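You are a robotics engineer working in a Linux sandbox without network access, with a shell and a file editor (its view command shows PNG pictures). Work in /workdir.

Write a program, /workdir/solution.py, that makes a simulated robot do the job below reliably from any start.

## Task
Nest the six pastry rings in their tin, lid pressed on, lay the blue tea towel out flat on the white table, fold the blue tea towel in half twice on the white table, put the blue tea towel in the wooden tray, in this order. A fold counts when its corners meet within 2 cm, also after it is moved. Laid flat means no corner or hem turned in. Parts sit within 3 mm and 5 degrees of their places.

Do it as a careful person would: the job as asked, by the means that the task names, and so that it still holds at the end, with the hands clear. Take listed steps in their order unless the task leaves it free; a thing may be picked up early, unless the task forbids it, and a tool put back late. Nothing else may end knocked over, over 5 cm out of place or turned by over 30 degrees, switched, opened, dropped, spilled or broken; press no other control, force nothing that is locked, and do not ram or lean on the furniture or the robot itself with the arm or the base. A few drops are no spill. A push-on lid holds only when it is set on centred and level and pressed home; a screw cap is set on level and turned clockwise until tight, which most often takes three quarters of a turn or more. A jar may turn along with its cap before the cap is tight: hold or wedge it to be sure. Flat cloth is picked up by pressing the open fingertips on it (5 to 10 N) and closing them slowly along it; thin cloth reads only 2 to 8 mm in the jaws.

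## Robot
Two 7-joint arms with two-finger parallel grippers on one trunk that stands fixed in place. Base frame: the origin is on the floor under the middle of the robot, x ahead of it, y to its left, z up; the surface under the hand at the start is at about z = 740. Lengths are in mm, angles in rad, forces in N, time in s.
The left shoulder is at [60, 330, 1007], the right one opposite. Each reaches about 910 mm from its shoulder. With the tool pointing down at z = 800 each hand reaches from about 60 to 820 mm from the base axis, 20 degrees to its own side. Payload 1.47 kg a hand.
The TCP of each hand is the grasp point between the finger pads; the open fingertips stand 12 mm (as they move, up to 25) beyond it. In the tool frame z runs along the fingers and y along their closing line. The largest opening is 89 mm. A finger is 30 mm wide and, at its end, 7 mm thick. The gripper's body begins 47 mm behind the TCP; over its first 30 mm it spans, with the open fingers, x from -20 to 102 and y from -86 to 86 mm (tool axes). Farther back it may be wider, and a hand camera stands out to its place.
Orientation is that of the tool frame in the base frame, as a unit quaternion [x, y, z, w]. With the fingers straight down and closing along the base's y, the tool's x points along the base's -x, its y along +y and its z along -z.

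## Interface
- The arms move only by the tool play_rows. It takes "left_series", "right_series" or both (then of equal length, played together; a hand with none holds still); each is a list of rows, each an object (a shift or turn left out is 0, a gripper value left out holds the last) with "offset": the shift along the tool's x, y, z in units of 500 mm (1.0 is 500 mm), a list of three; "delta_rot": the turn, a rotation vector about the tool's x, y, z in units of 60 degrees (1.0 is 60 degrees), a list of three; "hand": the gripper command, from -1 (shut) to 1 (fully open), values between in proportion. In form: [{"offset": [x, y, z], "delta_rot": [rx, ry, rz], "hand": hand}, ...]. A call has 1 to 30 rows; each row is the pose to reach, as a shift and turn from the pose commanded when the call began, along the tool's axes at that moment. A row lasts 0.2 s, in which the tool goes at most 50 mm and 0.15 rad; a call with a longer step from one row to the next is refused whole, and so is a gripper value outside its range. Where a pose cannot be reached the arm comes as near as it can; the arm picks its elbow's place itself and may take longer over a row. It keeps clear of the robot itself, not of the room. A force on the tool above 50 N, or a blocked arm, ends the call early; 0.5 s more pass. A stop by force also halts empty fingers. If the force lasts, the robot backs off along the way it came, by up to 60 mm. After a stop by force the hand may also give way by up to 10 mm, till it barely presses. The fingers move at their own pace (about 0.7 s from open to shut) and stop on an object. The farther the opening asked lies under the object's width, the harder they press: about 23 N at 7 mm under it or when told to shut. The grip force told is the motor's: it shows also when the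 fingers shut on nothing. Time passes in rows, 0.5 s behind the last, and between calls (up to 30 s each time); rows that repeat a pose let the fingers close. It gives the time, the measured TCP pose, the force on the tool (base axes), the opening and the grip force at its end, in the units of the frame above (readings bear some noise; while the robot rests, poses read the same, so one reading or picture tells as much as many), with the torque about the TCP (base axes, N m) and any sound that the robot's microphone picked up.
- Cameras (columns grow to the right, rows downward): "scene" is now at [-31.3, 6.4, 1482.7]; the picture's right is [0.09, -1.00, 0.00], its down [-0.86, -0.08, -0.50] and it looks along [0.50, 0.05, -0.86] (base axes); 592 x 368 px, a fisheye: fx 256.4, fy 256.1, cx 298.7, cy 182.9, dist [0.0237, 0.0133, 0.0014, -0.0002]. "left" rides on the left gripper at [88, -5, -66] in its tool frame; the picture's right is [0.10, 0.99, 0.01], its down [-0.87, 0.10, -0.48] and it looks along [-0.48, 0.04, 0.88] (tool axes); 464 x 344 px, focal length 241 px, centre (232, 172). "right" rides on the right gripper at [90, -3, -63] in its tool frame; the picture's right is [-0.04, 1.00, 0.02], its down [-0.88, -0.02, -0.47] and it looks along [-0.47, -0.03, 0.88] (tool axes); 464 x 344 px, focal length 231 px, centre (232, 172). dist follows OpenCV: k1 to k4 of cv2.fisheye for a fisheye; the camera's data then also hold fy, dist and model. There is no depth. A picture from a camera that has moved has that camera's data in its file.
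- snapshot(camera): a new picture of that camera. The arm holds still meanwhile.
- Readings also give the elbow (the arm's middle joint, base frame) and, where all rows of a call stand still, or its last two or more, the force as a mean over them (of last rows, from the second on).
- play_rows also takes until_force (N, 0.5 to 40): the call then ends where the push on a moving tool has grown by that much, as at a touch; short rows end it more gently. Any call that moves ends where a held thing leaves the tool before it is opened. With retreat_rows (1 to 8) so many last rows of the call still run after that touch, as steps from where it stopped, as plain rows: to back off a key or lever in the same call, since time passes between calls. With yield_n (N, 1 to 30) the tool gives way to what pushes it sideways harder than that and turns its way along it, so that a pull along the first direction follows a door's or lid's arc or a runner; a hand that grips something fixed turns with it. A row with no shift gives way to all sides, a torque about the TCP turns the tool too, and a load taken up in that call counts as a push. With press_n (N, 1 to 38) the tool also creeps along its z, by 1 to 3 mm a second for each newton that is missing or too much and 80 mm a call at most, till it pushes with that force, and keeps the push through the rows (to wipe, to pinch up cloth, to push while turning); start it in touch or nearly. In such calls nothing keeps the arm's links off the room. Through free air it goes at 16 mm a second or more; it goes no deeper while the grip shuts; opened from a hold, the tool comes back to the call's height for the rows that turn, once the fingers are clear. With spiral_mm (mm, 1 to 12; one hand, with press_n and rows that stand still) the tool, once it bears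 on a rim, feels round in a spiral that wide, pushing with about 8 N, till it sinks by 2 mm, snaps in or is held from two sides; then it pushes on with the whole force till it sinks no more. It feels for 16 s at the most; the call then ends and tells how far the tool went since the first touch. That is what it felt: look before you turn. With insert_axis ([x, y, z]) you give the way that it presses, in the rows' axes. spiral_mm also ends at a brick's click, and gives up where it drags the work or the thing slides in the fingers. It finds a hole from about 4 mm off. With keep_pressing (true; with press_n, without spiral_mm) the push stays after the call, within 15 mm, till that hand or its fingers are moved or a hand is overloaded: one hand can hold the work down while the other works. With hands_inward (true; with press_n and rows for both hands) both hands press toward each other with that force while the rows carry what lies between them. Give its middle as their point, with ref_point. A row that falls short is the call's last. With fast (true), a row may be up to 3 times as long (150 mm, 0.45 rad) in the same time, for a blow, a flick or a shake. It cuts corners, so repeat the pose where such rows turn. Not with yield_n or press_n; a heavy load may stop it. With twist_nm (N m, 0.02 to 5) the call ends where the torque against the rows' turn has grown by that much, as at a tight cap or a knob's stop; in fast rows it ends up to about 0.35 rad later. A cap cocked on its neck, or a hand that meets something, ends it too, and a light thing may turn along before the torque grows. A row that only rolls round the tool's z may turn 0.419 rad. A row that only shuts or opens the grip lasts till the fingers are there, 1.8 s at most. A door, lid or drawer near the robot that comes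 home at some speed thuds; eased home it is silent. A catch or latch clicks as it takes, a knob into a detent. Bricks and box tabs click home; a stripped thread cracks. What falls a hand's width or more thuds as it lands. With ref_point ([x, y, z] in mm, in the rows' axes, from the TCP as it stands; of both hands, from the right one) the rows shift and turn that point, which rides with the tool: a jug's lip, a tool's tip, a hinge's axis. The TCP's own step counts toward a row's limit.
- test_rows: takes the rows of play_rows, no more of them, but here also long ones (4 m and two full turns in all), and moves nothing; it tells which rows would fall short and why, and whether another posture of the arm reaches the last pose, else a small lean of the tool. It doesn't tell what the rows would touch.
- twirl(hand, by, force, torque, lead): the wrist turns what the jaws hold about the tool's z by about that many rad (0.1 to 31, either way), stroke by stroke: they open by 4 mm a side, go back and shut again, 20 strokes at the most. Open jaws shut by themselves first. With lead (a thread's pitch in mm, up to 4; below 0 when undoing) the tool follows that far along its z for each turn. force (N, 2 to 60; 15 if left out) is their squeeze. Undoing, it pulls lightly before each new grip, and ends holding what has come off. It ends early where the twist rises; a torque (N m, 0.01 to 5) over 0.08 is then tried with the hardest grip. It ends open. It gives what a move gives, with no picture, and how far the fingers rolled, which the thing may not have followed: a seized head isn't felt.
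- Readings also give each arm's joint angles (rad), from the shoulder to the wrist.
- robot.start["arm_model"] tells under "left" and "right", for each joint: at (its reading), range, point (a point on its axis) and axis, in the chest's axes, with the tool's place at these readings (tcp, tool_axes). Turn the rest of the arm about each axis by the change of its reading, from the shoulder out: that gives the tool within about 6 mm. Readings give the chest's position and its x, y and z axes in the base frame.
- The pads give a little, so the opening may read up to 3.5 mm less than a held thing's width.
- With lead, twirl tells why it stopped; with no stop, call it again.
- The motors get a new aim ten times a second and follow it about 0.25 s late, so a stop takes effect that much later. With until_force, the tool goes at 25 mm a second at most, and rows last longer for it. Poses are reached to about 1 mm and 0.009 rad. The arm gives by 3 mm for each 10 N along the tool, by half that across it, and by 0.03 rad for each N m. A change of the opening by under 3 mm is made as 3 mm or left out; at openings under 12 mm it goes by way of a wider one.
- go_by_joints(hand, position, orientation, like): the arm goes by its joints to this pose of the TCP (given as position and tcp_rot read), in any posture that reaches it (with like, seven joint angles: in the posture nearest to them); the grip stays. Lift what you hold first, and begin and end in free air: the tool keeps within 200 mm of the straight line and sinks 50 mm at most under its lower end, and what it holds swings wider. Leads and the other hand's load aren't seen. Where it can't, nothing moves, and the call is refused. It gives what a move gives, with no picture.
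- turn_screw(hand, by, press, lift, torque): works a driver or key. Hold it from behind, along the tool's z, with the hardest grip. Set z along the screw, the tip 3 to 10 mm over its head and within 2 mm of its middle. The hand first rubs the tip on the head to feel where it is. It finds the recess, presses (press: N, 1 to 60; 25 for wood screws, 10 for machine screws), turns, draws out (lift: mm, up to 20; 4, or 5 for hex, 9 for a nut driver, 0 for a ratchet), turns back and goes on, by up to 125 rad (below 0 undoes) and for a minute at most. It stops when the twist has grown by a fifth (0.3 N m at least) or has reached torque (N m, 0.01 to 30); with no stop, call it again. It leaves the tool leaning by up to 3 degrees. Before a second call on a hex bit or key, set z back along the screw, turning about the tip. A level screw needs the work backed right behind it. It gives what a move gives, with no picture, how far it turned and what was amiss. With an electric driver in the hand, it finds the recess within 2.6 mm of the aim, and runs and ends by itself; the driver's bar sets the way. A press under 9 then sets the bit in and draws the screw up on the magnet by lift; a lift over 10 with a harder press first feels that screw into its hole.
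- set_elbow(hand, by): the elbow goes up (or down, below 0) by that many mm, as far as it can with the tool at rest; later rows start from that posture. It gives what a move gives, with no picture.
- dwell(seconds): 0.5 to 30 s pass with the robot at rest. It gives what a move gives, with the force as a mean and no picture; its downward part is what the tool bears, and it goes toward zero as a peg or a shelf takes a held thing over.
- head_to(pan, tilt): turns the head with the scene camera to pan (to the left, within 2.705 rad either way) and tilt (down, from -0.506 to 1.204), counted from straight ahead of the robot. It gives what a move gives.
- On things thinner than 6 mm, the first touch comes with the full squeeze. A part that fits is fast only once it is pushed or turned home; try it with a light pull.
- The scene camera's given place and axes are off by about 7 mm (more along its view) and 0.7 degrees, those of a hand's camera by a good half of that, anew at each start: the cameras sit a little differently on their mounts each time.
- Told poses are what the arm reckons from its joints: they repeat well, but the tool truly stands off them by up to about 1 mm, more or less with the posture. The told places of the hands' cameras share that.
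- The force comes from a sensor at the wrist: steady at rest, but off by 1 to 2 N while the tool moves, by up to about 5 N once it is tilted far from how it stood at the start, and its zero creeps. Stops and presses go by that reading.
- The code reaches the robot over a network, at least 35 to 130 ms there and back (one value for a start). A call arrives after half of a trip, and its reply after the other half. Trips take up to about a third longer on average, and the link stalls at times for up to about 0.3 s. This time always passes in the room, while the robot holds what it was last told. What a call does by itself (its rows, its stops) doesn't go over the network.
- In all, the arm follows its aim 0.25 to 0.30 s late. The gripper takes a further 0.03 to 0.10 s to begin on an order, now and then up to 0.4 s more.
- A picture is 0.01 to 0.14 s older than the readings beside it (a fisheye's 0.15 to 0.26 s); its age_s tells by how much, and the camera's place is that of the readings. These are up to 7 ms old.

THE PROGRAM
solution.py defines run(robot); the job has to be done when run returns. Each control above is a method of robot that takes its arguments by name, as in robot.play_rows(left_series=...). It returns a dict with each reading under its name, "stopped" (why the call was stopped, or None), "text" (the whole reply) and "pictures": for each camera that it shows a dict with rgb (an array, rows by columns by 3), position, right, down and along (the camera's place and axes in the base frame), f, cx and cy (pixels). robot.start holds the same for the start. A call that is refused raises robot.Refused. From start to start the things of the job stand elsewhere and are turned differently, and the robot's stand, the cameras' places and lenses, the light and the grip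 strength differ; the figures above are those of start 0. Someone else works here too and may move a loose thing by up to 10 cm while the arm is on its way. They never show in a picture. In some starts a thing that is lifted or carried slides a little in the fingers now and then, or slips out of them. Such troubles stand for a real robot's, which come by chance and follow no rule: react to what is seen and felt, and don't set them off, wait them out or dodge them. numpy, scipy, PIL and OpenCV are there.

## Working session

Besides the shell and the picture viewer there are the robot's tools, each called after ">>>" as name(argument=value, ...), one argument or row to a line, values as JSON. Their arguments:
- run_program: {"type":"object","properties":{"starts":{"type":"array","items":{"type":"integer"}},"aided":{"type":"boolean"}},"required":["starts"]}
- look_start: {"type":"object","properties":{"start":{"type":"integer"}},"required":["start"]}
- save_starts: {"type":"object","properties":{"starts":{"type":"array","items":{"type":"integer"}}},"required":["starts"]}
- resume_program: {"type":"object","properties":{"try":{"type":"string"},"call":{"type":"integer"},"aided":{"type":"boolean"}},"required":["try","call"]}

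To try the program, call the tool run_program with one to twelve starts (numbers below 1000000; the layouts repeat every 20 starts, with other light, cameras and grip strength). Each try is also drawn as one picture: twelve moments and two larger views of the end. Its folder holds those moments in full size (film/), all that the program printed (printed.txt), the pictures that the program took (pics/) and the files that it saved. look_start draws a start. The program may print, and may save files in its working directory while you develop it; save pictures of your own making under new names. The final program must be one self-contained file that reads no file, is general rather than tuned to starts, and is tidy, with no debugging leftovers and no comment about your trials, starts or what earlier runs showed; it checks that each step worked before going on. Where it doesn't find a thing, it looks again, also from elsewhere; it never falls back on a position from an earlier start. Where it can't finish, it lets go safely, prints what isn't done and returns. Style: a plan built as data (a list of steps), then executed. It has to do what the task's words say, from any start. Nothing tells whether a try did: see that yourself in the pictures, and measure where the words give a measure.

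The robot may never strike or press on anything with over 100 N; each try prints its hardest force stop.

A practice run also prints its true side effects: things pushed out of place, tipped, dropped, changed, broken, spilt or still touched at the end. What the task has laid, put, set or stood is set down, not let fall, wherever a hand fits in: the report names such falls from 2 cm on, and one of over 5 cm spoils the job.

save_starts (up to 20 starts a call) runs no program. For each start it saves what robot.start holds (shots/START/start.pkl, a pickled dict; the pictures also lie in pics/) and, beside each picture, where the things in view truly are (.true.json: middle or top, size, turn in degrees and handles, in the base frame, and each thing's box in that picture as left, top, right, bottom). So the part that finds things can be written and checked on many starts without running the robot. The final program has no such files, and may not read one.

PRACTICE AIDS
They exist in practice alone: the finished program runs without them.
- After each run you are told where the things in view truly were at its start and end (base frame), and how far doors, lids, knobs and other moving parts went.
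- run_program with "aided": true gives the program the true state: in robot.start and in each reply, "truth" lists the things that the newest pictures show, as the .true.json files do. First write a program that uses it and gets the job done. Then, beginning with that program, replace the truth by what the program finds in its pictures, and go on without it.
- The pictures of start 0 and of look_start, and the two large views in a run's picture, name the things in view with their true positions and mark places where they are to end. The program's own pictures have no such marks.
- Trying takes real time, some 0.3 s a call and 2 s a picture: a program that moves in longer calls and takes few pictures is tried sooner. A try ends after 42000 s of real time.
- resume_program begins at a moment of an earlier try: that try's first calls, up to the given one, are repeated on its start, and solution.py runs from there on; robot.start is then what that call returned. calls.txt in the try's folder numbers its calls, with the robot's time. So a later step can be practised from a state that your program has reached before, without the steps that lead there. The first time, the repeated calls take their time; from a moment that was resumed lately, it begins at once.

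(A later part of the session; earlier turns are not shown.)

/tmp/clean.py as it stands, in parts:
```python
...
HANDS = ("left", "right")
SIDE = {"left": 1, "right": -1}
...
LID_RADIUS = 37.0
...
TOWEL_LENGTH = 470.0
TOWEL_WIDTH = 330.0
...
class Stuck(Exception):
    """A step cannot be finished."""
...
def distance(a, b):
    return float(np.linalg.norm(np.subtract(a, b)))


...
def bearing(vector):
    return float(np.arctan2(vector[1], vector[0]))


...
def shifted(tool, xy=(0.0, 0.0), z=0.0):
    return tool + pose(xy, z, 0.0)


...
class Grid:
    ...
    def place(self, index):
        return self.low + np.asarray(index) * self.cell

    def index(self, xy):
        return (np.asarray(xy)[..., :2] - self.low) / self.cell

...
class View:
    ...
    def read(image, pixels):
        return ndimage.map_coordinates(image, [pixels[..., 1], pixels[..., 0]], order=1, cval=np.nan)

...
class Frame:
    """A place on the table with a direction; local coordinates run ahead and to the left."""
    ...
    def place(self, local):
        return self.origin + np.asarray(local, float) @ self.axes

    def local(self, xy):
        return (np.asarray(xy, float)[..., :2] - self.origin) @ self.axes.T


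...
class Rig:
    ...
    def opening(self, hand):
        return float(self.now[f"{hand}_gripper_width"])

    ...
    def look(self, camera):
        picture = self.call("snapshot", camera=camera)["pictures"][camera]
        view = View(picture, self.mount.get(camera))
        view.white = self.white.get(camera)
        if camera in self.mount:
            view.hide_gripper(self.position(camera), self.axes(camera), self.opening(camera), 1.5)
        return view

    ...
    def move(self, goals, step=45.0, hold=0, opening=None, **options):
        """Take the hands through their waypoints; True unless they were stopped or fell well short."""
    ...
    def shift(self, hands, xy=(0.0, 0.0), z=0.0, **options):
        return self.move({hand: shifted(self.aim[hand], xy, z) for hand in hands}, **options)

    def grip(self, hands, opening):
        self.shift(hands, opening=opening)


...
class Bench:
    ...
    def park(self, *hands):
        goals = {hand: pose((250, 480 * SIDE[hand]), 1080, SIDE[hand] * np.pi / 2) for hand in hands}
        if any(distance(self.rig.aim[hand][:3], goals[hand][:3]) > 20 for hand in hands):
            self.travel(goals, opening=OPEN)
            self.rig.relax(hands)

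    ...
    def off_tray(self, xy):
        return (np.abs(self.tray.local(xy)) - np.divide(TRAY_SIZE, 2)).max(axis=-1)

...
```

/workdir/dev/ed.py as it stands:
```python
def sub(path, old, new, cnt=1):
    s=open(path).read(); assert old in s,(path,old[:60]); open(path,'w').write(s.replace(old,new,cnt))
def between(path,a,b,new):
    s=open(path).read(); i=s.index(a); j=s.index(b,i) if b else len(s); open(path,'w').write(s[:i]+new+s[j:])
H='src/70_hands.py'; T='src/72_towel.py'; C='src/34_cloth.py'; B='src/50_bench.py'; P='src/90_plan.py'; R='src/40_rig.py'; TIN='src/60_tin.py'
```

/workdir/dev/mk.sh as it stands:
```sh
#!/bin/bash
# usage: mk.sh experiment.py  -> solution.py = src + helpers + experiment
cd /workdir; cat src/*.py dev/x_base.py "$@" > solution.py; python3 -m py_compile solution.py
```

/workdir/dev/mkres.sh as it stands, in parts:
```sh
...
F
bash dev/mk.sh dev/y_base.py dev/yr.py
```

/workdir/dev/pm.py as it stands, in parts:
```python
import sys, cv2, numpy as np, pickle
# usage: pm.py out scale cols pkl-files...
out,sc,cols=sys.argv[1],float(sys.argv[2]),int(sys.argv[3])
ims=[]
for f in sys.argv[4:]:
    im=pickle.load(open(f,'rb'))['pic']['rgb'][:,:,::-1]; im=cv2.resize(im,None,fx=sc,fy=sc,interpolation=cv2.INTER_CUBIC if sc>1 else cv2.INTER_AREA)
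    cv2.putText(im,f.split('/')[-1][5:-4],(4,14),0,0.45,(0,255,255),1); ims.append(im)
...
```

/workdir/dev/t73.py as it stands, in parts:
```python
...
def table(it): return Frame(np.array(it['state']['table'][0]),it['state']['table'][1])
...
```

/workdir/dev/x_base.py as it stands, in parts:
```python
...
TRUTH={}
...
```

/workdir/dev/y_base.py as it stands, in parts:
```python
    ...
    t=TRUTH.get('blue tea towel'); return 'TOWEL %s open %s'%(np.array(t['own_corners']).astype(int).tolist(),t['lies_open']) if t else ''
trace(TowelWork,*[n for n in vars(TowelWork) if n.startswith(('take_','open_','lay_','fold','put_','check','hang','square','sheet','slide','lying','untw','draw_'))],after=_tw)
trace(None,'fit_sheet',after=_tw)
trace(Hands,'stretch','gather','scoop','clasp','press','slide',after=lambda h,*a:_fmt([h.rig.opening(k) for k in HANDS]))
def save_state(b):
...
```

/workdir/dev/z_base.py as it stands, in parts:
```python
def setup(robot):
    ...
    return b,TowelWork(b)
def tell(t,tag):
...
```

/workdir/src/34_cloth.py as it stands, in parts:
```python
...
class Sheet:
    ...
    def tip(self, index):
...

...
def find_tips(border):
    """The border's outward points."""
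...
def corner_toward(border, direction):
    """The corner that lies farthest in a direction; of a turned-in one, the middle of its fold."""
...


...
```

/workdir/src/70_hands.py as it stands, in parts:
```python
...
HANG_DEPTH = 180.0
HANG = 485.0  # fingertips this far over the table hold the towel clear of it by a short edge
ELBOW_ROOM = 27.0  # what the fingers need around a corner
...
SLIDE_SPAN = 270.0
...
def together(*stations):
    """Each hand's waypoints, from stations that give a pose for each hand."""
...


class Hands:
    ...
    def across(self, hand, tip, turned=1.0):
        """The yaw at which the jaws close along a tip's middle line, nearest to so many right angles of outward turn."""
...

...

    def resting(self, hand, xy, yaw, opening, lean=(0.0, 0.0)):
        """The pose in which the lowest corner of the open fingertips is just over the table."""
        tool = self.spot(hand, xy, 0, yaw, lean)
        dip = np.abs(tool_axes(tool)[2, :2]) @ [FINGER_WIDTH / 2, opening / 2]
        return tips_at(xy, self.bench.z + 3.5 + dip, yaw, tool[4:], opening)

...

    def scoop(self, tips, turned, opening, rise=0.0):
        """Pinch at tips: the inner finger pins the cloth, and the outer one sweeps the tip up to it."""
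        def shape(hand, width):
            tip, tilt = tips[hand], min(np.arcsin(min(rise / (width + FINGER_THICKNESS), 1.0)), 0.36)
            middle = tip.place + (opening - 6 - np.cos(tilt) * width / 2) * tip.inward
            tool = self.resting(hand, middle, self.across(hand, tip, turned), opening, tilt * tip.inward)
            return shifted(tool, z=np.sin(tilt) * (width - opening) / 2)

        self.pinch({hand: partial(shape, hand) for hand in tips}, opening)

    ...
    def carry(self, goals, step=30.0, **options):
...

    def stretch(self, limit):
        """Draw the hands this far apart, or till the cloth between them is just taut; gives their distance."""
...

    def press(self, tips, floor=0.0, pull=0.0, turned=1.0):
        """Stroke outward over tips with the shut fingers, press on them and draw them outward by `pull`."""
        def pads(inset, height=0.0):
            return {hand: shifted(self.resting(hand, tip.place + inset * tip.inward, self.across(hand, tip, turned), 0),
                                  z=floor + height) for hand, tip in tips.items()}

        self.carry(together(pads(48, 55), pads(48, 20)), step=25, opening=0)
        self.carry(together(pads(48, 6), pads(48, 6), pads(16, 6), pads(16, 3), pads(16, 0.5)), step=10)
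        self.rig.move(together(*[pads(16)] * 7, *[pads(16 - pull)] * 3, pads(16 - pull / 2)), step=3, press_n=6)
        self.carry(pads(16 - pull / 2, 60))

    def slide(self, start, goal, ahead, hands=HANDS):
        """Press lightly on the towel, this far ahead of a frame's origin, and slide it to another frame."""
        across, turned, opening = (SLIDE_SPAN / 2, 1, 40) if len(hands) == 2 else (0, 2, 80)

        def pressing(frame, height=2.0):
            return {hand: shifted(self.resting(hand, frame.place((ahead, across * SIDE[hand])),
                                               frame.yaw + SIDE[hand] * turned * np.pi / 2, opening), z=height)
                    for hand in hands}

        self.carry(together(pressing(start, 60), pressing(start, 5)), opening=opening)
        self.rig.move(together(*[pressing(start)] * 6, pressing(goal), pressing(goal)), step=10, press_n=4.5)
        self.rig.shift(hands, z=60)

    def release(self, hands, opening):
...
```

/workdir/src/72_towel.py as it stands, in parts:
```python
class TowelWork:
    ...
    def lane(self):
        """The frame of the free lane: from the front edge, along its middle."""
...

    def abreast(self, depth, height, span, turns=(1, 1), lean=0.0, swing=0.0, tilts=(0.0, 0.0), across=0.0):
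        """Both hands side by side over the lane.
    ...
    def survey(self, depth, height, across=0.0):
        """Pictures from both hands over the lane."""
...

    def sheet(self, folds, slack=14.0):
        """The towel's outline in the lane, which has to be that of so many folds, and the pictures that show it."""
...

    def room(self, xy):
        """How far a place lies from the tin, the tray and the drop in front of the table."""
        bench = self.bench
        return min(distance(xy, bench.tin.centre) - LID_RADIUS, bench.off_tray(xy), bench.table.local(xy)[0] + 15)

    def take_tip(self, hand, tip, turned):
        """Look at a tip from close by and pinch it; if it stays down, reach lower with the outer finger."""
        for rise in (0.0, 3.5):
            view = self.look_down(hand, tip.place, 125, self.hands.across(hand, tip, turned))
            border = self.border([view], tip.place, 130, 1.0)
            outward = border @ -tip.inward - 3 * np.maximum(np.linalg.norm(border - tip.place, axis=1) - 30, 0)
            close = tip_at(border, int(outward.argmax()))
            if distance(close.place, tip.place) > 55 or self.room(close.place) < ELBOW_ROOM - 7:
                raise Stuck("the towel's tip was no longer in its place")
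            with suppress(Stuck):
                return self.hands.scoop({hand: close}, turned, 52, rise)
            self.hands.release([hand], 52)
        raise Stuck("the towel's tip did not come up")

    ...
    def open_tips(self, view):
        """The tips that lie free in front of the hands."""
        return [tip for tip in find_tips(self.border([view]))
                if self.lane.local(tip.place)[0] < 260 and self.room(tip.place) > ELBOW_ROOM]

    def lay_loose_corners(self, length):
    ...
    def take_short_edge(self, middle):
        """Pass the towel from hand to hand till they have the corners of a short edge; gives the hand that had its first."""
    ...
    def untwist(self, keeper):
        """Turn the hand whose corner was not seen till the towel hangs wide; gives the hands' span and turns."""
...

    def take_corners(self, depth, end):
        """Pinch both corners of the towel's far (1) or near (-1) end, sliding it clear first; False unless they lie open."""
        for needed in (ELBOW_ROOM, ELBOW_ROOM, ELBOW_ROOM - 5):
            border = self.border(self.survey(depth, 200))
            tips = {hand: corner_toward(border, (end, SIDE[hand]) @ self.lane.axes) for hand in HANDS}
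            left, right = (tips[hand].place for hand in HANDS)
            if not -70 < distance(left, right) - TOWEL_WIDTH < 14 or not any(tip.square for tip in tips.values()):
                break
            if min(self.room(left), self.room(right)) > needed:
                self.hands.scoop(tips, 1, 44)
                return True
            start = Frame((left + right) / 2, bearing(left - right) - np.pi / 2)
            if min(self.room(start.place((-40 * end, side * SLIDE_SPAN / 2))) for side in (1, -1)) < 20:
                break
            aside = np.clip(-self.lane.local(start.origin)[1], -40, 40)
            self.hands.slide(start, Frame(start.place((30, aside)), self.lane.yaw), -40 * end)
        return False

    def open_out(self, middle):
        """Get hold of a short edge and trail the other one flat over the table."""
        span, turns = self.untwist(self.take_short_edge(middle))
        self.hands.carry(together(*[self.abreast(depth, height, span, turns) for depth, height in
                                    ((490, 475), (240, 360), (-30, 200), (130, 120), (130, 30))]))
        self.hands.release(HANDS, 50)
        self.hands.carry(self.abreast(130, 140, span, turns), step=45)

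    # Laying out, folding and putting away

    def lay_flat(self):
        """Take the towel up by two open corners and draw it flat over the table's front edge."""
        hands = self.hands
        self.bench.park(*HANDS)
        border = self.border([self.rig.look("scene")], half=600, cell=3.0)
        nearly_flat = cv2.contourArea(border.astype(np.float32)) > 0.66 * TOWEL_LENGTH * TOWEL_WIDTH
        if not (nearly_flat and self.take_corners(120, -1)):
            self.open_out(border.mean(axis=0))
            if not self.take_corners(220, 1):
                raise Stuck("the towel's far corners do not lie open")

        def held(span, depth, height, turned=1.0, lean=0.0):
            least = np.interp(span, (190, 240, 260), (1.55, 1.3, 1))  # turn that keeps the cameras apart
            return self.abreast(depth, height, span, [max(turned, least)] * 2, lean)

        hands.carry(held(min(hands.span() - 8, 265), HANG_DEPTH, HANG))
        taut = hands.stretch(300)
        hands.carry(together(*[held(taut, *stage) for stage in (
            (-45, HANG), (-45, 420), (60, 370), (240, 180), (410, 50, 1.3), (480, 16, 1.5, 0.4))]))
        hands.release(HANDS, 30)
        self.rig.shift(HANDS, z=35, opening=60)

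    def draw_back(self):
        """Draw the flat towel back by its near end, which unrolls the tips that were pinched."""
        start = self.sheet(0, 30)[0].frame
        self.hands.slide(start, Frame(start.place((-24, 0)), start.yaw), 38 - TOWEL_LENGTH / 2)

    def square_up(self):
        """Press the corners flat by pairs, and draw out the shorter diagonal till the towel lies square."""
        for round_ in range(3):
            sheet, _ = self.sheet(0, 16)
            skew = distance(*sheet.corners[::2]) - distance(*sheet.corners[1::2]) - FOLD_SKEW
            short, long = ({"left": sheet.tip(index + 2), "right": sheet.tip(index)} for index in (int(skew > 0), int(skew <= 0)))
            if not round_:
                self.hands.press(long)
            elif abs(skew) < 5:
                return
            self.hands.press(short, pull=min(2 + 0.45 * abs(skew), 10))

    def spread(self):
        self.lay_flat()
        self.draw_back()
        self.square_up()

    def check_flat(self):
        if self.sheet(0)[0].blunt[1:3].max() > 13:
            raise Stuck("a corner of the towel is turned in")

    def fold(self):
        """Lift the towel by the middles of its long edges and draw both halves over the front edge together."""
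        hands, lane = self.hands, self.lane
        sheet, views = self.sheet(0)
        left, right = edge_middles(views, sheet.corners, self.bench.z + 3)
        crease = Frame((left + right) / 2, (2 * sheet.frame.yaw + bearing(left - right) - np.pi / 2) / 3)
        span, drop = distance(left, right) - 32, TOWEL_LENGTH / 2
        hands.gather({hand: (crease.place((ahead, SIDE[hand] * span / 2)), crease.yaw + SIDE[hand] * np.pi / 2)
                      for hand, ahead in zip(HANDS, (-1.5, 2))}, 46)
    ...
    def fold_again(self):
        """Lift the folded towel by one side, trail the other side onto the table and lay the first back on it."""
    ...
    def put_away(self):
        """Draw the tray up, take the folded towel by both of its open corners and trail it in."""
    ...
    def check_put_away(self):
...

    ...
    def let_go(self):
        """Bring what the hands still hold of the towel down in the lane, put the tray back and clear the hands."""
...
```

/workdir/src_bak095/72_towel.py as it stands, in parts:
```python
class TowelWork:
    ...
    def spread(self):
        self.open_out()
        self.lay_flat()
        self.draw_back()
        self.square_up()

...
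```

```bash
cd /workdir && cat > /tmp/e.py <<'EOF'
exec(open('dev/ed.py').read())
s=open('src/70_hands.py').read()
a=s.index('    def press(self'); b=s.index('    def slide(self')
s=s[:a]+'''    def behind(self, tips, inset, height=0.0, opening=0.0, floor=0.0, turned=1.0):
        """The poses with the fingertips this far in from tips and over the cloth."""
        return {hand: shifted(self.resting(hand, tip.place + inset * tip.inward, self.across(hand, tip, turned), opening),
                              z=floor + height) for hand, tip in tips.items()}

    def uncurl(self, tips):
        """Stroke tips down, pin them with the outer finger and arch the cloth behind them, against an upward crease."""
        pads, openings = partial(self.behind, tips, opening=32), [32] * 4 + [24, 16, 8, 0, 0, 0]
        self.carry(together(pads(53, 55), pads(53, 8), pads(23, 5), pads(23)), step=20, opening=32)
        self.rig.move(together(*[pads(23)] * len(openings)), opening=openings, press_n=7)
        self.rig.grip(tips, 36)
        self.carry(pads(23, 45))

    def press(self, tips, floor=0.0, pull=0.0, turned=1.0):
        """Stroke outward over tips with the shut fingers, press on them and draw them outward by `pull`."""
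        pads = partial(self.behind, tips, floor=floor, turned=turned)
        self.carry(together(pads(48, 55), pads(48, 20)), step=25, opening=0)
        self.carry(together(pads(48, 6), pads(48, 6), pads(16, 6), pads(16, 3), pads(16, 0.5)), step=10)
        self.rig.move(together(*[pads(16)] * 7, *[pads(16 - pull)] * 3, pads(16 - pull / 2)), step=3, press_n=6)
        self.carry(pads(16 - pull / 2, 60))

'''+s[b:]
open('src/70_hands.py','w').write(s)
s=open('src/72_towel.py').read()
a=s.index('    def take_corners('); b=s.index('    def draw_back(')
s=s[:a]+'''    # Laying out, folding and putting away

    def end_corners(self, end):
        """The corners of the towel's far (1) or near (-1) end, which is slid clear of the things beside it."""
        for needed in (ELBOW_ROOM, ELBOW_ROOM, ELBOW_ROOM - 5):
            border = self.border(self.survey(170 + 50 * end, 200))
            tips = {hand: corner_toward(border, (end, SIDE[hand]) @ self.lane.axes) for hand in HANDS}
            left, right = (tips[hand].place for hand in HANDS)
            if not -70 < distance(left, right) - TOWEL_WIDTH < 14 or not any(tip.square for tip in tips.values()):
                break
            if min(self.room(left), self.room(right)) > needed:
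                return tips
            start = Frame((left + right) / 2, bearing(left - right) - np.pi / 2)
            if min(self.room(start.place((-40 * end, side * SLIDE_SPAN / 2))) for side in (1, -1)) < 20:
                break
            aside = np.clip(-self.lane.local(start.origin)[1], -40, 40)
            self.hands.slide(start, Frame(start.place((30, aside)), self.lane.yaw), -40 * end)
        raise Stuck("the corners of the towel's end do not lie open")

    def hang(self, tips):
        """Raise the towel by two corners and draw them apart; gives the hands' span and turns, which keep the cameras apart."""
        self.hands.scoop(tips, 1, 44)
        span = min(self.hands.span() - 3, 265)
        turns = [np.interp(span, (190, 240, 260), (1.5, 1.3, 1))] * 2
        self.hands.carry(self.abreast(HANG_DEPTH, HANG, span, turns))
        return self.hands.stretch(300), turns

    def open_out(self):
        """Get hold of a short edge and trail the other one flat over the table."""
        self.bench.park(*HANDS)
        border, near = self.border([self.rig.look("scene")], half=600, cell=3.0), None
        if cv2.contourArea(border.astype(np.float32)) > 0.66 * TOWEL_LENGTH * TOWEL_WIDTH:
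            with suppress(Stuck):
                near = self.end_corners(-1)
        span, turns = self.hang(near) if near else self.untwist(self.take_short_edge(border.mean(axis=0)))
        self.hands.carry(together(*[self.abreast(depth, height, span, turns) for depth, height in
                                    ((490, 475), (240, 360), (-30, 200), (130, 120), (130, 30))]))
        self.hands.release(HANDS, 50)
        self.hands.carry(self.abreast(130, 140, span, turns), step=45)

    def lay_flat(self):
        """Take the towel up by the corners that lie open, and draw it flat over the table's front edge."""
        hands = self.hands
        hands.uncurl(self.end_corners(1))
        span, turns = self.hang(self.end_corners(1))
        way = [self.abreast(depth, height, span, turns) for depth, height in ((-45, HANG), (-45, 420), (60, 370), (240, 180))]
        hands.carry(together(*way, self.abreast(410, 50, span, (1.3, 1.3)), self.abreast(480, 16, span, (1.5, 1.5), 0.4)))
        hands.release(HANDS, 30)
        self.rig.shift(HANDS, z=35, opening=60)

'''+s[b:]
s=s.replace('''        self.lay_flat()
        self.draw_back()''','''        self.open_out()
        self.lay_flat()
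        self.draw_back()''')
open('src/72_towel.py','w').write(s)
sub('dev/y_base.py',"'untw','draw_'))]","'untw','draw_','end_'))]")
sub('dev/y_base.py',"'clasp','press',","'clasp','uncurl','press',")
EOF
python /tmp/e.py; cat > dev/z7.py <<'EOF'
def far(t,tag):
    c=np.array(TRUTH['blue tea towel']['own_corners']); c=np.c_[t.lane.local(c),c[:,2]-t.bench.z]; c=c[np.argsort(c[:,0])[2:]]
    print(tag,*['(%d,%d|%d)'%tuple(np.round(v)) for v in c[np.argsort(c[:,1])]],[t.rig.opening(x) for x in HANDS[::-1]])
def run(robot):
    b,t=setup(robot); h=t.hands; _sc=h.scoop; _un=h.uncurl
    def sc(tips,*a,**k):
        if len(tips)==2: far(t,'before scoop'); print('    est',[t.lane.local(tips[x].place).round().tolist() for x in HANDS[::-1]])
        _sc(tips,*a,**k); c=np.array(TRUTH['blue tea towel']['own_corners'])
        if len(tips)==2: print('    held',*[(c[np.argmin(np.linalg.norm(c-h.tips(x),axis=1))]-h.tips(x)).round() for x in HANDS[::-1]],[t.rig.opening(x) for x in HANDS[::-1]])
    def un(tips):
        far(t,'before uncurl'); print('    est',[(t.lane.local(tips[x].place).round().tolist(),round(tips[x].angle,2)) for x in HANDS[::-1]]); _un(tips)
    h.scoop=sc; h.uncurl=un
    for k in range(ROUNDS):
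        try:
            if k: t.open_out()
            t.lay_flat(); t.survey(270,260); tell(t,'  laid'); t.draw_back(); t.square_up(); tell(t,'  flat'); t.check_flat()
        except Stuck as e: print(e); tell(t,'  stuck'); t.let_go()
ROUNDS=3
EOF
bash dev/mk.sh dev/y_base.py dev/states114.py dev/z_base.py dev/z7.py; sed -n 372,380p runs/114_start203/calls.txt
```

```text
372 665.3 s snapshot
373 667.7 s play_rows
374 671.0 s play_rows
375 672.2 s play_rows
376 673.9 s play_rows
377 674.0 s snapshot
378 674.1 s snapshot
379 677.4 s play_rows
380 681.0 s play_rows
```

>>> resume_program(
  try="114_start203",
  call=377,
  aided=true,
)

```text
start 203: the program ran to its end; ended at 1248 s after 269 calls; force stops 0; side effects: none; picture: runs/124_start203/film.png
truly, at the start (base frame, mm): smallest pastry ring middle [644.0, 36.0, 759.0], turned -161.0 degrees; very small pastry ring middle [348.0, 234.0, 759.0], turned -179.0 degrees; small pastry ring middle [403.0, 197.0, 759.0], turned -147.0 degrees; medium pastry ring middle [417.0, -45.0, 759.0], turned 40.0 degrees; large pastry ring middle [375.0, -262.0, 759.0], turned 9.0 degrees; largest pastry ring middle [452.0, -274.0, 759.0], turned -81.0 degrees; tin lid middle [428.0, 104.0, 758.0], turned -98.0 degrees; blue tea towel middle [574.0, -76.0, 767.0], its own corners [[654.0, 28.0, 745.0], [672.0, -65.0, 757.0], [457.0, -170.0, 745.0], [617.0, -34.0, 790.0]], 20% lying open; white table top [621.0, 264.0, 744.0], turned -85.0 degrees; linen tray top [575.0, -458.0, 750.0], turned -86.0 degrees; ring tin middle [527.0, 166.0, 763.0], turned -84.0 degrees; green t-shirt middle [497.0, 435.0, 772.0], its own corners (two of the hem, then the upper outer ends) [[553.0, 381.0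, 746.0], [462.0, 411.0, 745.0], [555.0, 499.0, 745.0], [542.0, 455.0, 781.0]], the middle of its top edge [531.0, 463.0, 773.0], 22% lying open; wooden tray middle [575.0, -458.0, 759.0], turned -86.0 degrees
truly, at the end (base frame, mm): tin lid middle [529.0, 166.0, 788.0], turned -99.0 degrees; blue tea towel middle [454.0, -101.0, 748.0], its own corners [[436.0, 58.0, 765.0], [450.0, -194.0, 771.0], [592.0, -256.0, 745.0], [564.0, 51.0, 752.0]], 50% lying open; white table top [621.0, 264.0, 744.0], turned -85.0 degrees; linen tray top [575.0, -458.0, 750.0], turned -86.0 degrees; green t-shirt middle [497.0, 435.0, 772.0], its own corners (two of the hem, then the upper outer ends) [[553.0, 381.0, 746.0], [462.0, 411.0, 745.0], [555.0, 499.0, 745.0], [542.0, 455.0, 781.0]], the middle of its top edge [531.0, 463.0, 773.0], 22% lying open
before uncurl (273,-207|1) (267,123|15) [88.8, 88.8]
    est [([273.0, -198.0], 1.6), ([275.0, 125.0], 1.59)]
before scoop (278,-201|1) (282,124|3) [88.8, 88.8]
    est [[275.0, -188.0], [279.0, 123.0]]
the towel is not in the grip
  stuck (114,180|2) (175,-72|29) (275,-196|1) (253,95|25)
the towel is not in sight
  stuck (323,-175|1) (351,-179|8) (275,170|11) (308,183|109)
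before uncurl (261,-180|1) (263,136|1) [88.8, 88.4]
    est [([262.0, -176.0], 1.55), ([260.0, 139.0], 1.81)]
before scoop (271,-175|1) (277,151|5) [88.8, 88.8]
    est [[269.0, -165.0], [278.0, 149.0]]
the towel is not in the grip
  stuck (144,157|21) (137,-95|27) (274,-169|1) (250,123|26)
```

```bash
cd /workdir && grep -v "^right_\|^left hand\|^right hand\|^chest\|^head" runs/124_start203/log.txt > /tmp/l.txt; sed -n 3,32p /tmp/l.txt | cut -c1-200; grep -n "^<" /tmp/l.txt | cut -c1-170 | sed -n 4,60p; ls runs/124_start203/*.pkl | sed 's/.*snap_//' | tr '\n' ' '; python dev/pm.py view/a.png 1.0 3 runs/124_start203/snap_00{2,3,4,5}*.pkl
```

```text
  #2 play 2  t=675 real 1.5    ('l', [513.2, 40.4, 966.2], [-0.6, -0.1, 0.3], 88.8) ('r', [535.4, -225.7, 966.4], [-0.3, -0.3, -0.8], 88.8)
  #3 snap 2 left
  #4 snap 3 right
< end_corners (., 1) -> {left:Tip([568.7, 37.2] to-129 a1.59), right:Tip([593.7, -284.9] to139 a1.60)} TOWEL [[395, 75, 746], [475, -171, 773], [594, -294, 745], [561, 34, 759]] open 0.46
  #5 play 14  t=679 real 4.0    ('l', [554.6, 19.2, 771.7], [-0.5, 0.8, 1.9], 31.9) ('r', [577.0, -270.1, 771.6], [-0.5, -0.2, -0.9], 31.9)
  #6 play 10 {'press_n': 7} t=687 real 38.5    ('l', [554.8, 17.0, 771.3], [-0.4, -1.3, 6.6], 2.3) ('r', [578.0, -268.7, 769.8], [-1.2, 0.7, 6.9], 0.0)
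  #7 play 1  t=689 real 8.9    ('l', [554.8, 17.0, 771.4], [-0.2, 0.8, 0.9], 36.3) ('r', [578.4, -268.9, 770.2], [0.1, -0.9, 1.7], 35.9)
  #8 play 2  t=690 real 3.0    ('l', [553.5, 22.2, 811.9], [-0.1, 0.4, 0.3], 36.3) ('r', [574.7, -270.9, 811.6], [-0.6, -0.5, -0.9], 35.9)
< uncurl (., {left:Tip([568.7, 37.2] to-129 a1.59), right:Tip([593.7, -284.9] to139 a1.60)}) -> None (36.30, 35.90)
  #9 play 9  t=693 real 1.7    ('l', [512.9, 39.6, 966.8], [-0.2, -0.1, -0.1], 88.8) ('r', [534.8, -226.0, 967.2], [-0.9, -0.4, -1.0], 88.8)
  #10 snap 4 left
  #11 snap 5 right
< end_corners (., 1) -> {left:Tip([573.0, 35.6] to-129 a1.76), right:Tip([594.7, -274.8] to142 a1.88)} TOWEL [[402, 77, 746], [485, -168, 773], [599, -288, 745], [576, 36, 747]] open 0.45
  #12 play 11  t=696 real 3.7    ('l', [562.4, 22.7, 770.4], [-0.2, 0.8, 0.2], 44.3) ('r', [582.7, -265.0, 771.2], [-0.5, -0.2, -0.7], 44.1)
  #13 play 14 {'press_n': 7} t=700 real 14.1    ('l', [550.8, 4.9, 771.1], [0.7, 1.8, 6.8], 2.3) ('r', [567.9, -251.8, 769.8], [0.9, -1.7, 6.5], 0.0)
  #14 play 1  t=701 real 5.2    ('l', [548.3, 6.0, 787.5], [-0.4, 0.6, 0.0], 2.3) ('r', [561.9, -250.7, 787.3], [-0.6, -0.1, -0.9], 0.0)
  #15 snap 6 left
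  #16 snap 7 right
  #17 play 1  t=702 real 3.2    ('l', [548.4, 5.9, 787.7], [-0.5, 0.5, -0.2], 49.6) ('r', [562.1, -250.8, 787.2], [-0.6, -0.1, -0.8], 50.0)
  #18 play 17  t=706 real 3.0    ('l', [249.7, 479.5, 1080.3], [0.5, 0.3, -0.2], 88.4) ('r', [250.1, -481.7, 1078.6], [-0.6, -0.4, -1.0], 88.8)
  #19 set_ 0 {'hand': 'left', 'by': 200} t=708 real 0.9  REACH lbow: [-107.9, 267.1, 1243.9]
  #20 set_ 0 {'hand': 'right', 'by': 200} t=709 real 0.7  REACH ow: [-116.9, -283.3, 1242.1]
  #21 snap 8 scene
  #22 play 13  t=712 real 2.8    ('r', [483.4, -36.4, 1128.6], [-0.3, -0.6, -0.6], 88.8)
  #23 snap 9 right
  #24 play 9  t=715 real 2.5    ('r', [438.6, -295.2, 893.1], [-0.6, -0.5, -0.8], 88.8)
  #25 snap 10 right
  #26 play 6  t=717 real 2.4    ('r', [442.9, -284.9, 769.3], [-0.6, -0.5, -0.5], 52.1)
  #27 play 15 {'press_n': 7} t=721 real 14.4    ('r', [458.8, -262.9, 770.6], [-0.7, -0.7, 7.0], 2.7)
  #28 play 1  t=722 real 3.8    ('r', [456.0, -263.1, 788.0], [-0.5, -0.1, -0.4], 2.7)
33:< scoop (., {right:Tip([432.2, -302.2] to58 a1.54)}, 0, 52, 0.00) -> None (88.40, 2.70)
34:< take_tip (., right, Tip([432.9, -290.2] to54 a1.88), 0) -> None TOWEL [[403, 72, 746], [483, -176, 773], [594, -292, 745], [568, 20, 754]] open 0.44
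35:< take_any_tip (., [484.7, -107.7]) -> right TOWEL [[403, 72, 746], [483, -176, 773], [594, -292, 745], [568, 20, 754]] open 0.44
51:< scoop (., {left:Tip([414.9, -100.3] to-90 a2.42)}, 2, 52, 0.00) -> None (2.10, 2.70)
52:< take_tip (., left, Tip([411.6, -101.6] to-88 a2.48), 2) -> None TOWEL [[420, -94, 747], [495, -248, 745], [565, -318, 810], [396, -165, 745]] open 0.2
53:< take_lowest_corner (., left) -> 390.00 TOWEL [[420, -94, 747], [495, -248, 745], [565, -318, 810], [396, -165, 745]] open 0.2
58:< lay_down (., right) -> None TOWEL [[494, -62, 746], [521, -239, 745], [580, -291, 760], [398, -45, 772]] open 0.27
71:< scoop (., {right:Tip([391.3, -133.4] to80 a1.75)}, 2, 52, 0.00) -> None (2.10, 3.60)
72:< take_tip (., right, Tip([397.2, -134.1] to81 a1.79), 2) -> None TOWEL [[367, -62, 767], [390, -89, 771], [460, -41, 745], [476, 148, 855]] open 0.21
73:< take_lowest_corner (., right) -> 414.00 TOWEL [[367, -62, 767], [390, -89, 771], [460, -41, 745], [476, 148, 855]] open 0.21
78:< lay_down (., left) -> None TOWEL [[471, -154, 815], [462, -168, 857], [479, -64, 749], [586, 64, 750]] open 0.31
94:< scoop (., {left:Tip([395.0, -91.3] to-84 a0.94)}, 2, 52, 0.00) -> None (3.10, 3.60)
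95:< take_tip (., left, Tip([400.3, -88.3] to-85 a0.91), 2) -> None TOWEL [[367, -280, 763], [471, -327, 979], [467, -142, 779], [408, -135, 774]] open 0.18
96:< take_lowest_corner (., left) -> 444.00 TOWEL [[367, -280, 763], [471, -327, 979], [467, -142, 779], [408, -135, 774]] open 0.18
101:< lay_down (., right) -> None TOWEL [[480, -158, 815], [679, -222, 745], [504, -64, 788], [468, -26, 863]] open 0.28
114:< scoop (., {right:Tip([463.4, -160.3] to107 a0.77)}, 2, 52, 0.00) -> None (3.10, 4.40)
115:< take_tip (., right, Tip([460.6, -174.7] to106 a0.71), 2) -> None TOWEL [[391, 19, 745], [446, -128, 745], [526, -29, 756], [414, 124, 990]] open 0.19
116:< take_lowest_corner (., right) -> 452.00 TOWEL [[391, 19, 745], [446, -128, 745], [526, -29, 756], [414, 124, 990]] open 0.19
120:< stretch (., 437.00) -> 389.81 (3.10, 4.40)
123:< open_tips (., .) -> (Tip([562.2, -102.3] to-1 a2.11), Tip([568.0, -222.3] to16 a1.63)) TOWEL [[586, -231, 745], [700, -294, 842], [569, -99, 750], [628, 93, 878]] o
127:< lay_down (., left) -> None TOWEL [[586, -256, 745], [699, -298, 844], [572, -114, 754], [620, 38, 761]] open 0.3
128:< lay_loose_corners (., 452.00) -> right TOWEL [[586, -256, 745], [699, -298, 844], [572, -114, 754], [620, 38, 761]] open 0.3
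131:< open_tips (., .) -> (Tip([557.2, -125.1] to-2 a2.39)) TOWEL [[586, -256, 745], [699, -298, 844], [572, -114, 754], [620, 38, 761]] open 0.3
137:< scoop (., {left:Tip([556.4, -121.5] to-0 a2.39)}, 1, 52, 0.00) -> None (4.00, 4.40)
138:< take_tip (., left, Tip([557.2, -125.1] to-2 a2.39), 1) -> None TOWEL [[577, -251, 745], [699, -300, 844], [601, -111, 760], [622, 34, 761]] open 0.28
139:< take_next_corner (., left) -> True TOWEL [[577, -251, 745], [699, -300, 844], [601, -111, 760], [622, 34, 761]] open 0.28
144:< lay_down (., right) -> None TOWEL [[422, -75, 750], [588, -245, 745], [484, -63, 809], [547, 58, 759]] open 0.25
156:< scoop (., {right:Tip([412.0, -131.4] to87 a1.44)}, 2, 52, 0.00) -> None (3.60, 3.10)
157:< take_tip (., right, Tip([416.1, -128.2] to85 a1.73), 2) -> None TOWEL [[399, 84, 745], [384, -98, 781], [362, 55, 757], [491, -110, 757]] open 0.2
158:< take_lowest_corner (., right) -> 292.00 TOWEL [[399, 84, 745], [384, -98, 781], [362, 55, 757], [491, -110, 757]] open 0.2
163:< lay_down (., left) -> None TOWEL [[476, -13, 757], [441, -178, 870], [492, 24, 757], [463, -105, 753]] open 0.22
178:< scoop (., {left:Tip([346.4, -43.5] to-46 a1.17)}, 2, 52, 0.00) -> None (3.10, 3.10)
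179:< take_tip (., left, Tip([357.2, -39.5] to-54 a1.26), 2) -> None TOWEL [[550, -396, 844], [493, -326, 1039], [467, -148, 745], [364, -84, 745]] open 0.18
180:< take_lowest_corner (., left) -> 490.00 TOWEL [[550, -396, 844], [493, -326, 1039], [467, -148, 745], [364, -84, 745]] open 0.18
184:< stretch (., 475.00) -> 406.22 (3.10, 3.10)
187:< open_tips (., .) -> () TOWEL [[656, -273, 745], [701, -297, 889], [571, 65, 754], [598, 97, 852]] open 0.19
191:< lay_down (., right) -> None TOWEL [[642, -258, 745], [670, -260, 752], [565, 82, 755], [597, 97, 853]] open 0.26
192:< lay_loose_corners (., 490.00) -> left TOWEL [[642, -258, 745], [670, -260, 752], [565, 82, 755], [597, 97, 853]] open 0.26
213:< scoop (., {right:Tip([413.7, -202.3] to57 a2.14)}, 0, 52, 0.00) -> None (88.80, 3.60)
214:< take_tip (., right, Tip([411.3, -214.9] to61 a2.11), 0) -> None TOWEL [[476, -58, 745], [509, -164, 753], [645, -78, 745], [664, -64, 757]] open 0.23
224:< scoop (., {left:Tip([589.0, -25.2] to-72 a2.79)}, 0, 52, 0.00) -> None (4.40, 88.80)
225:< take_tip (., left, Tip([582.8, -30.8] to-77 a2.87), 0) -> None TOWEL [[476, -43, 745], [513, -159, 750], [646, -82, 745], [660, -71, 764]] open 0.23
234:< scoop (., {left:Tip([405.5, -74.4] to-44 a1.97)}, 0, 52, 0.00) -> None (5.70, 88.80)
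235:< take_tip (., left, Tip([388.6, -87.3] to-55 a1.85), 0) -> None TOWEL [[489, -55, 752], [513, -164, 749], [651, -91, 745], [661, -84, 760]] open 0.22
236:< take_any_tip (., [547.7, -107.5]) -> left TOWEL [[489, -55, 752], [513, -164, 749], [651, -91, 745], [661, -84, 760]] open 0.22
250:< scoop (., {right:Tip([464.0, -180.2] to103 a1.19)}, 2, 52, 0.00) -> None (4.40, 2.30)
251:< take_tip (., right, Tip([462.6, -182.6] to101 a0.97), 2) -> None TOWEL [[481, 179, 902], [363, 25, 757], [452, -136, 765], [501, -61, 745]] open 0.25
252:< take_lowest_corner (., right) -> 376.00 TOWEL [[481, 179, 902], [363, 25, 757], [452, -136, 765], [501, -61, 745]] open 0.25
257:< lay_down (., left) -> None TOWEL [[688, 80, 745], [437, 108, 757], [473, -168, 857], [519, -80, 745]] open 0.32
272:< scoop (., {left:Tip([402.2, -61.0] to-60 a0.98)}, 2, 52, 0.00) -> None (2.30, 2.30)
273:< take_tip (., left, Tip([403.7, -59.8] to-60 a0.94), 2) -> None TOWEL [[419, -100, 758], [553, -216, 764], [461, -329, 1071], [471, -258, 813]] open 0.19
274:< take_lowest_corner (., left) -> 538.00 TOWEL [[419, -100, 758], [553, -216, 764], [461, -329, 1071], [471, -258, 813]] open 0.19
277:< stretch (., 480) -> 479.68 (2.30, 2.30)
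280:< open_tips (., .) -> (Tip([487.0, -21.3] to-1 a1.78), Tip([515.3, -185.7] to20 a1.96)) TOWEL [[631, 141, 865], [501, -26, 761], [671, -335, 871], [511, -172, 766]] o
284:< lay_down (., right) -> None TOWEL [[632, 141, 865], [492, -17, 761], [610, -293, 762], [515, -161, 766]] open 0.39
285:< lay_loose_corners (., 538.00) -> left TOWEL [[632, 141, 865], [492, -17, 761], [610, -293, 762], [515, -161, 766]] open 0.39
288:< open_tips (., .) -> (Tip([508.9, -169.1] to19 a1.82), Tip([481.2, -23.2] to5 a1.68)) TOWEL [[632, 141, 865], [492, -17, 761], [610, -293, 762], [515, -161, 766]] op
001_left_.pkl 002_left_end_corners.pkl 003_right_end_corners.pkl 004_left_end_corners.pkl 005_right_end_corners.pkl 006_left___stuck.pkl 007_right___stuck.pkl 008_scene_open_out.pkl 009_right_take_any_tip.pkl 010_right_take_tip.pkl 011_left_take_lowest_corner.pkl 012_left_take_lowest_corner.pkl 013_left_take_tip.pkl 014_right_take_lowest_corner.pkl 015_right_take_lowest_corner.pkl 016_right_take_tip.pkl 017_left_take_lowest_corner.pkl 018_left_take_lowest_corner.pkl 019_left_take_tip.pkl 020_right_take_lowest_corner.pkl 021_right_take_lowest_corner.pkl 022_right_take_tip.pkl 023_scene_lay_loose_corners.pkl 024_left_take_next_corner.pkl 025_left_take_tip.pkl 026_right_take_lowest_corner.pkl 027_right_take_lowest_corner.pkl 028_right_take_tip.pkl 029_left_take_lowest_corner.pkl 030_left_take_lowest_corner.pkl 031_left_take_tip.pkl 032_scene_lay_loose_corners.pkl 033_right_take_next_corner.pkl 034_left___stuck.pkl 035_right___stuck.pkl 036_scene_open_out.pkl 037_right_take_any_tip.pkl 038_right_take_tip.pkl 039_left_take_tip.pkl 040_left_take_tip.pkl 041_right_take_lowest_corner.pkl 042_right_take_lowest_corner.pkl 043_right_take_tip.pkl 044_left_take_lowest_corner.pkl 045_left_take_lowest_corner.pkl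 046_left_take_tip.pkl 047_scene_lay_loose_corners.pkl 048_right_take_next_corner.pkl 049_right_take_tip.pkl 050_scene_hanging_width.pkl 051_scene_hanging_width.pkl 052_left_end_corners.pkl 053_right_end_corners.pkl 054_left_end_corners.pkl 055_right_end_corners.pkl 056_left___stuck.pkl 057_right___stuck.pkl 
```

View /workdir/view/a.png

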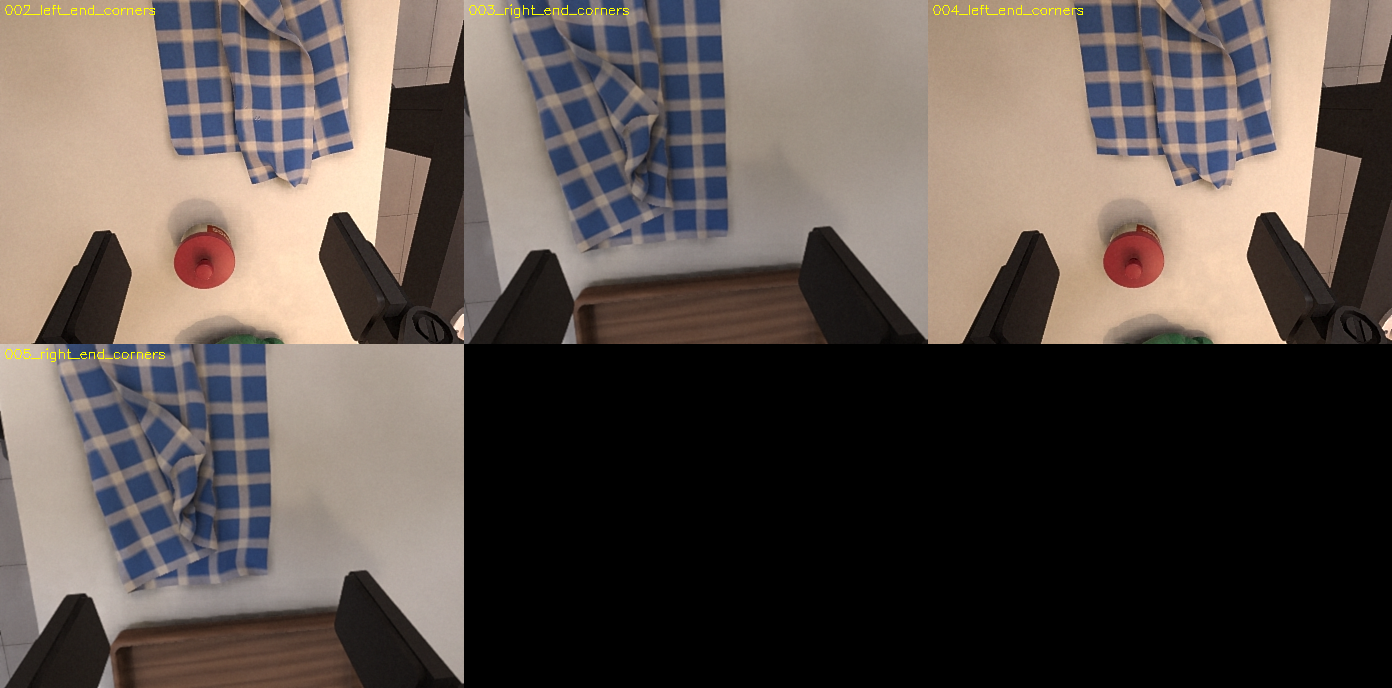

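```bash
cd /workdir && cat > /tmp/e.py <<'EOF'
exec(open('dev/ed.py').read())
sub('src/70_hands.py','''    def scoop(self, tips, turned, opening, rise=0.0):
        """Pinch at tips: the inner finger pins the cloth, and the outer one sweeps the tip up to it."""
''','''    def scoop(self, tips, turned, inset, rise=0.0):
        """Pinch at tips: the inner finger pins the cloth this far in, and the outer one sweeps the tip up to it."""
        opening = inset + np.clip(min(self.room(tip.place) for tip in tips.values()) - ELBOW_ROOM + 8, 6, 14)

''')
sub('src/70_hands.py','(opening - 6 - np.cos(tilt) * width / 2)','(inset - np.cos(tilt) * width / 2)')
room='''    def room(self, xy):
        """How far a place lies from the tin, the tray and the drop in front of the table."""
        bench = self.bench
        return min(distance(xy, bench.tin.centre) - LID_RADIUS, bench.off_tray(xy), bench.table.local(xy)[0] + 15)

'''
sub('src/72_towel.py',room,'')
sub('src/70_hands.py','    def resting(self',room+'    def resting(self')
s=open('src/72_towel.py').read().replace('self.room(','self.hands.room('); open('src/72_towel.py','w').write(s)
sub('src/72_towel.py','self.hands.scoop({hand: close}, turned, 52, rise)','self.hands.scoop({hand: close}, turned, 46, rise)')
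sub('src/72_towel.py','''        self.hands.scoop(tips, 1, 44)
        span = min(self.hands.span() - 3, 265)
        turns = [np.interp(span, (190, 240, 260), (1.5, 1.3, 1))] * 2
        self.hands.carry(self.abreast(HANG_DEPTH, HANG, span, turns))
        return self.hands.stretch(300), turns
''','''        hands = self.hands
        with suppress(Stuck):
            hands.scoop(tips, 1, 38)
        missed = [hand for hand in HANDS if not THIN_HOLD < self.rig.opening(hand) < 18]
        if missed:
            hands.release(missed, 52)
        for hand in missed:
            self.take_tip(hand, tips[hand], 1)
        span = min(hands.span() - 3, 265)
        turns = [np.interp(span, (190, 240, 260), (1.5, 1.3, 1))] * 2
        hands.carry(self.abreast(HANG_DEPTH, HANG, span, turns))
        return hands.stretch(300), turns
'''.replace('THIN_HOLD','EMPTY'))
sub('src/72_towel.py','''        return [tip for tip in find_tips(self.border([view]))
                if self.lane.local(tip.place)[0] < 260 and self.hands.room(tip.place) > ELBOW_ROOM]
''','''        with suppress(Stuck):
            return [tip for tip in find_tips(self.border([view]))
                    if self.lane.local(tip.place)[0] < 260 and self.hands.room(tip.place) > ELBOW_ROOM]
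        return []
''')
EOF
python /tmp/e.py; bash dev/mk.sh dev/y_base.py dev/states114.py dev/z_base.py dev/z7.py
```

```text
(no output)
```

>>> resume_program(
  try="114_start203",
  call=377,
  aided=true,
)

```text
start 203: the program ran to its end; ended at 1094 s after 226 calls; force stops 0; side effects: none; picture: runs/125_start203/film.png
truly, at the start (base frame, mm): smallest pastry ring middle [644.0, 36.0, 759.0], turned -161.0 degrees; very small pastry ring middle [348.0, 234.0, 759.0], turned -179.0 degrees; small pastry ring middle [403.0, 197.0, 759.0], turned -147.0 degrees; medium pastry ring middle [417.0, -45.0, 759.0], turned 40.0 degrees; large pastry ring middle [375.0, -262.0, 759.0], turned 9.0 degrees; largest pastry ring middle [452.0, -274.0, 759.0], turned -81.0 degrees; tin lid middle [428.0, 104.0, 758.0], turned -98.0 degrees; blue tea towel middle [574.0, -76.0, 767.0], its own corners [[654.0, 28.0, 745.0], [672.0, -65.0, 757.0], [457.0, -170.0, 745.0], [617.0, -34.0, 790.0]], 20% lying open; white table top [621.0, 264.0, 744.0], turned -85.0 degrees; linen tray top [575.0, -458.0, 750.0], turned -86.0 degrees; ring tin middle [527.0, 166.0, 763.0], turned -84.0 degrees; green t-shirt middle [497.0, 435.0, 772.0], its own corners (two of the hem, then the upper outer ends) [[553.0, 381.0, 746.0], [462.0, 411.0, 745.0], [555.0, 499.0, 745.0], [542.0, 455.0, 781.0]], the middle of its top edge [531.0, 463.0, 773.0], 22% lying open; wooden tray middle [575.0, -458.0, 759.0], turned -86.0 degrees
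truly, at the end (base frame, mm): tin lid middle [529.0, 166.0, 788.0], turned -99.0 degrees; blue tea towel middle [557.0, -98.0, 745.0], its own corners [[306.0, 40.0, 748.0], [349.0, -282.0, 756.0], [808.0, -236.0, 745.0], [773.0, 91.0, 751.0]], 100% lying open; white table top [621.0, 264.0, 744.0], turned -85.0 degrees; linen tray top [575.0, -458.0, 750.0], turned -86.0 degrees; ring tin middle [529.0, 166.0, 763.0], turned -84.0 degrees; wooden tray middle [575.0, -458.0, 759.0], turned -86.0 degrees
before uncurl (273,-207|1) (267,123|15) [88.8, 88.8]
    est [([273.0, -200.0], 1.58), ([275.0, 126.0], 1.58)]
before scoop (278,-201|1) (284,123|4) [88.8, 88.8]
    est [[275.0, -190.0], [282.0, 123.0]]
    held [-2. -5.  8.] [ 0. -1.  7.] [2.3, 2.3]
  laid (62,-179|13) (521,-163|2) (496,155|9) (30,146|3)
  flat (42,-186|13) (505,-161|1) (485,167|7) (13,142|3)
before scoop (505,-161|1) (485,167|7) [88.8, 88.8]
    est [[36.0, -176.0], [14.0, 140.0]]
    held [ 8. -9.  9.] [-1. -0. -1.] [2.7, 2.1]
before uncurl (332,-199|1) (327,128|7) [88.8, 88.8]
    est [([331.0, -195.0], 1.56), ([330.0, 132.0], 1.56)]
before scoop (341,-195|1) (333,127|7) [88.4, 88.8]
    est [[337.0, -185.0], [332.0, 129.0]]
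    held [-2. -5.  3.] [ 1. -1.  7.] [2.3, 2.3]
  laid (61,-171|13) (516,-162|1) (498,158|9) (33,149|2)
  flat (39,-178|13) (499,-161|1) (483,166|9) (15,146|1)
before scoop (499,-161|1) (483,166|9) [88.8, 88.8]
    est [[32.0, -169.0], [15.0, 145.0]]
    held [ 7. -8. 11.] [-1.  0. -1.] [2.7, 2.1]
before uncurl (279,-174|1) (281,152|9) [88.8, 88.8]
    est [([280.0, -169.0], 1.59), ([284.0, 158.0], 1.57)]
before scoop (286,-170|1) (293,154|7) [88.8, 88.8]
    est [[282.0, -159.0], [291.0, 155.0]]
    held [-2. -4. -0.] [ 1. -1.  7.] [2.1, 2.3]
  laid (53,-167|13) (508,-162|1) (497,152|9) (34,155|5)
  flat (29,-175|12) (491,-167|1) (483,162|7) (13,150|4)
```

```bash
cd /workdir && sed '/^    for k in range(ROUNDS)/,$d' dev/z7.py > dev/z8.py && cat >> dev/z8.py <<'EOF'
    for k in range(3):
        try:
            if k: t.open_out()
            t.lay_flat(); sh=t.sheet(0,30)[0]; tell(t,'  laid'); print('   est',t.lane.local(sh.corners[2]).round(),sh.blunt.round())
            _un({'left':sh.tip(2)}); tell(t,'  uncurled')
            t.draw_back(); t.square_up(); tell(t,'  flat'); t.check_flat(); break
        except Stuck as e: print(e); tell(t,'  stuck'); t.let_go()
    t.fold(); t.sheet(1); tell(t,'fold1'); t.fold_again(); t.sheet(2); tell(t,'fold2'); t.put_away(); t.check_put_away(); tell(t,'tray')
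EOF
bash dev/mk.sh dev/y_base.py dev/states114.py dev/z_base.py dev/z8.py
```

```text
(no output)
```

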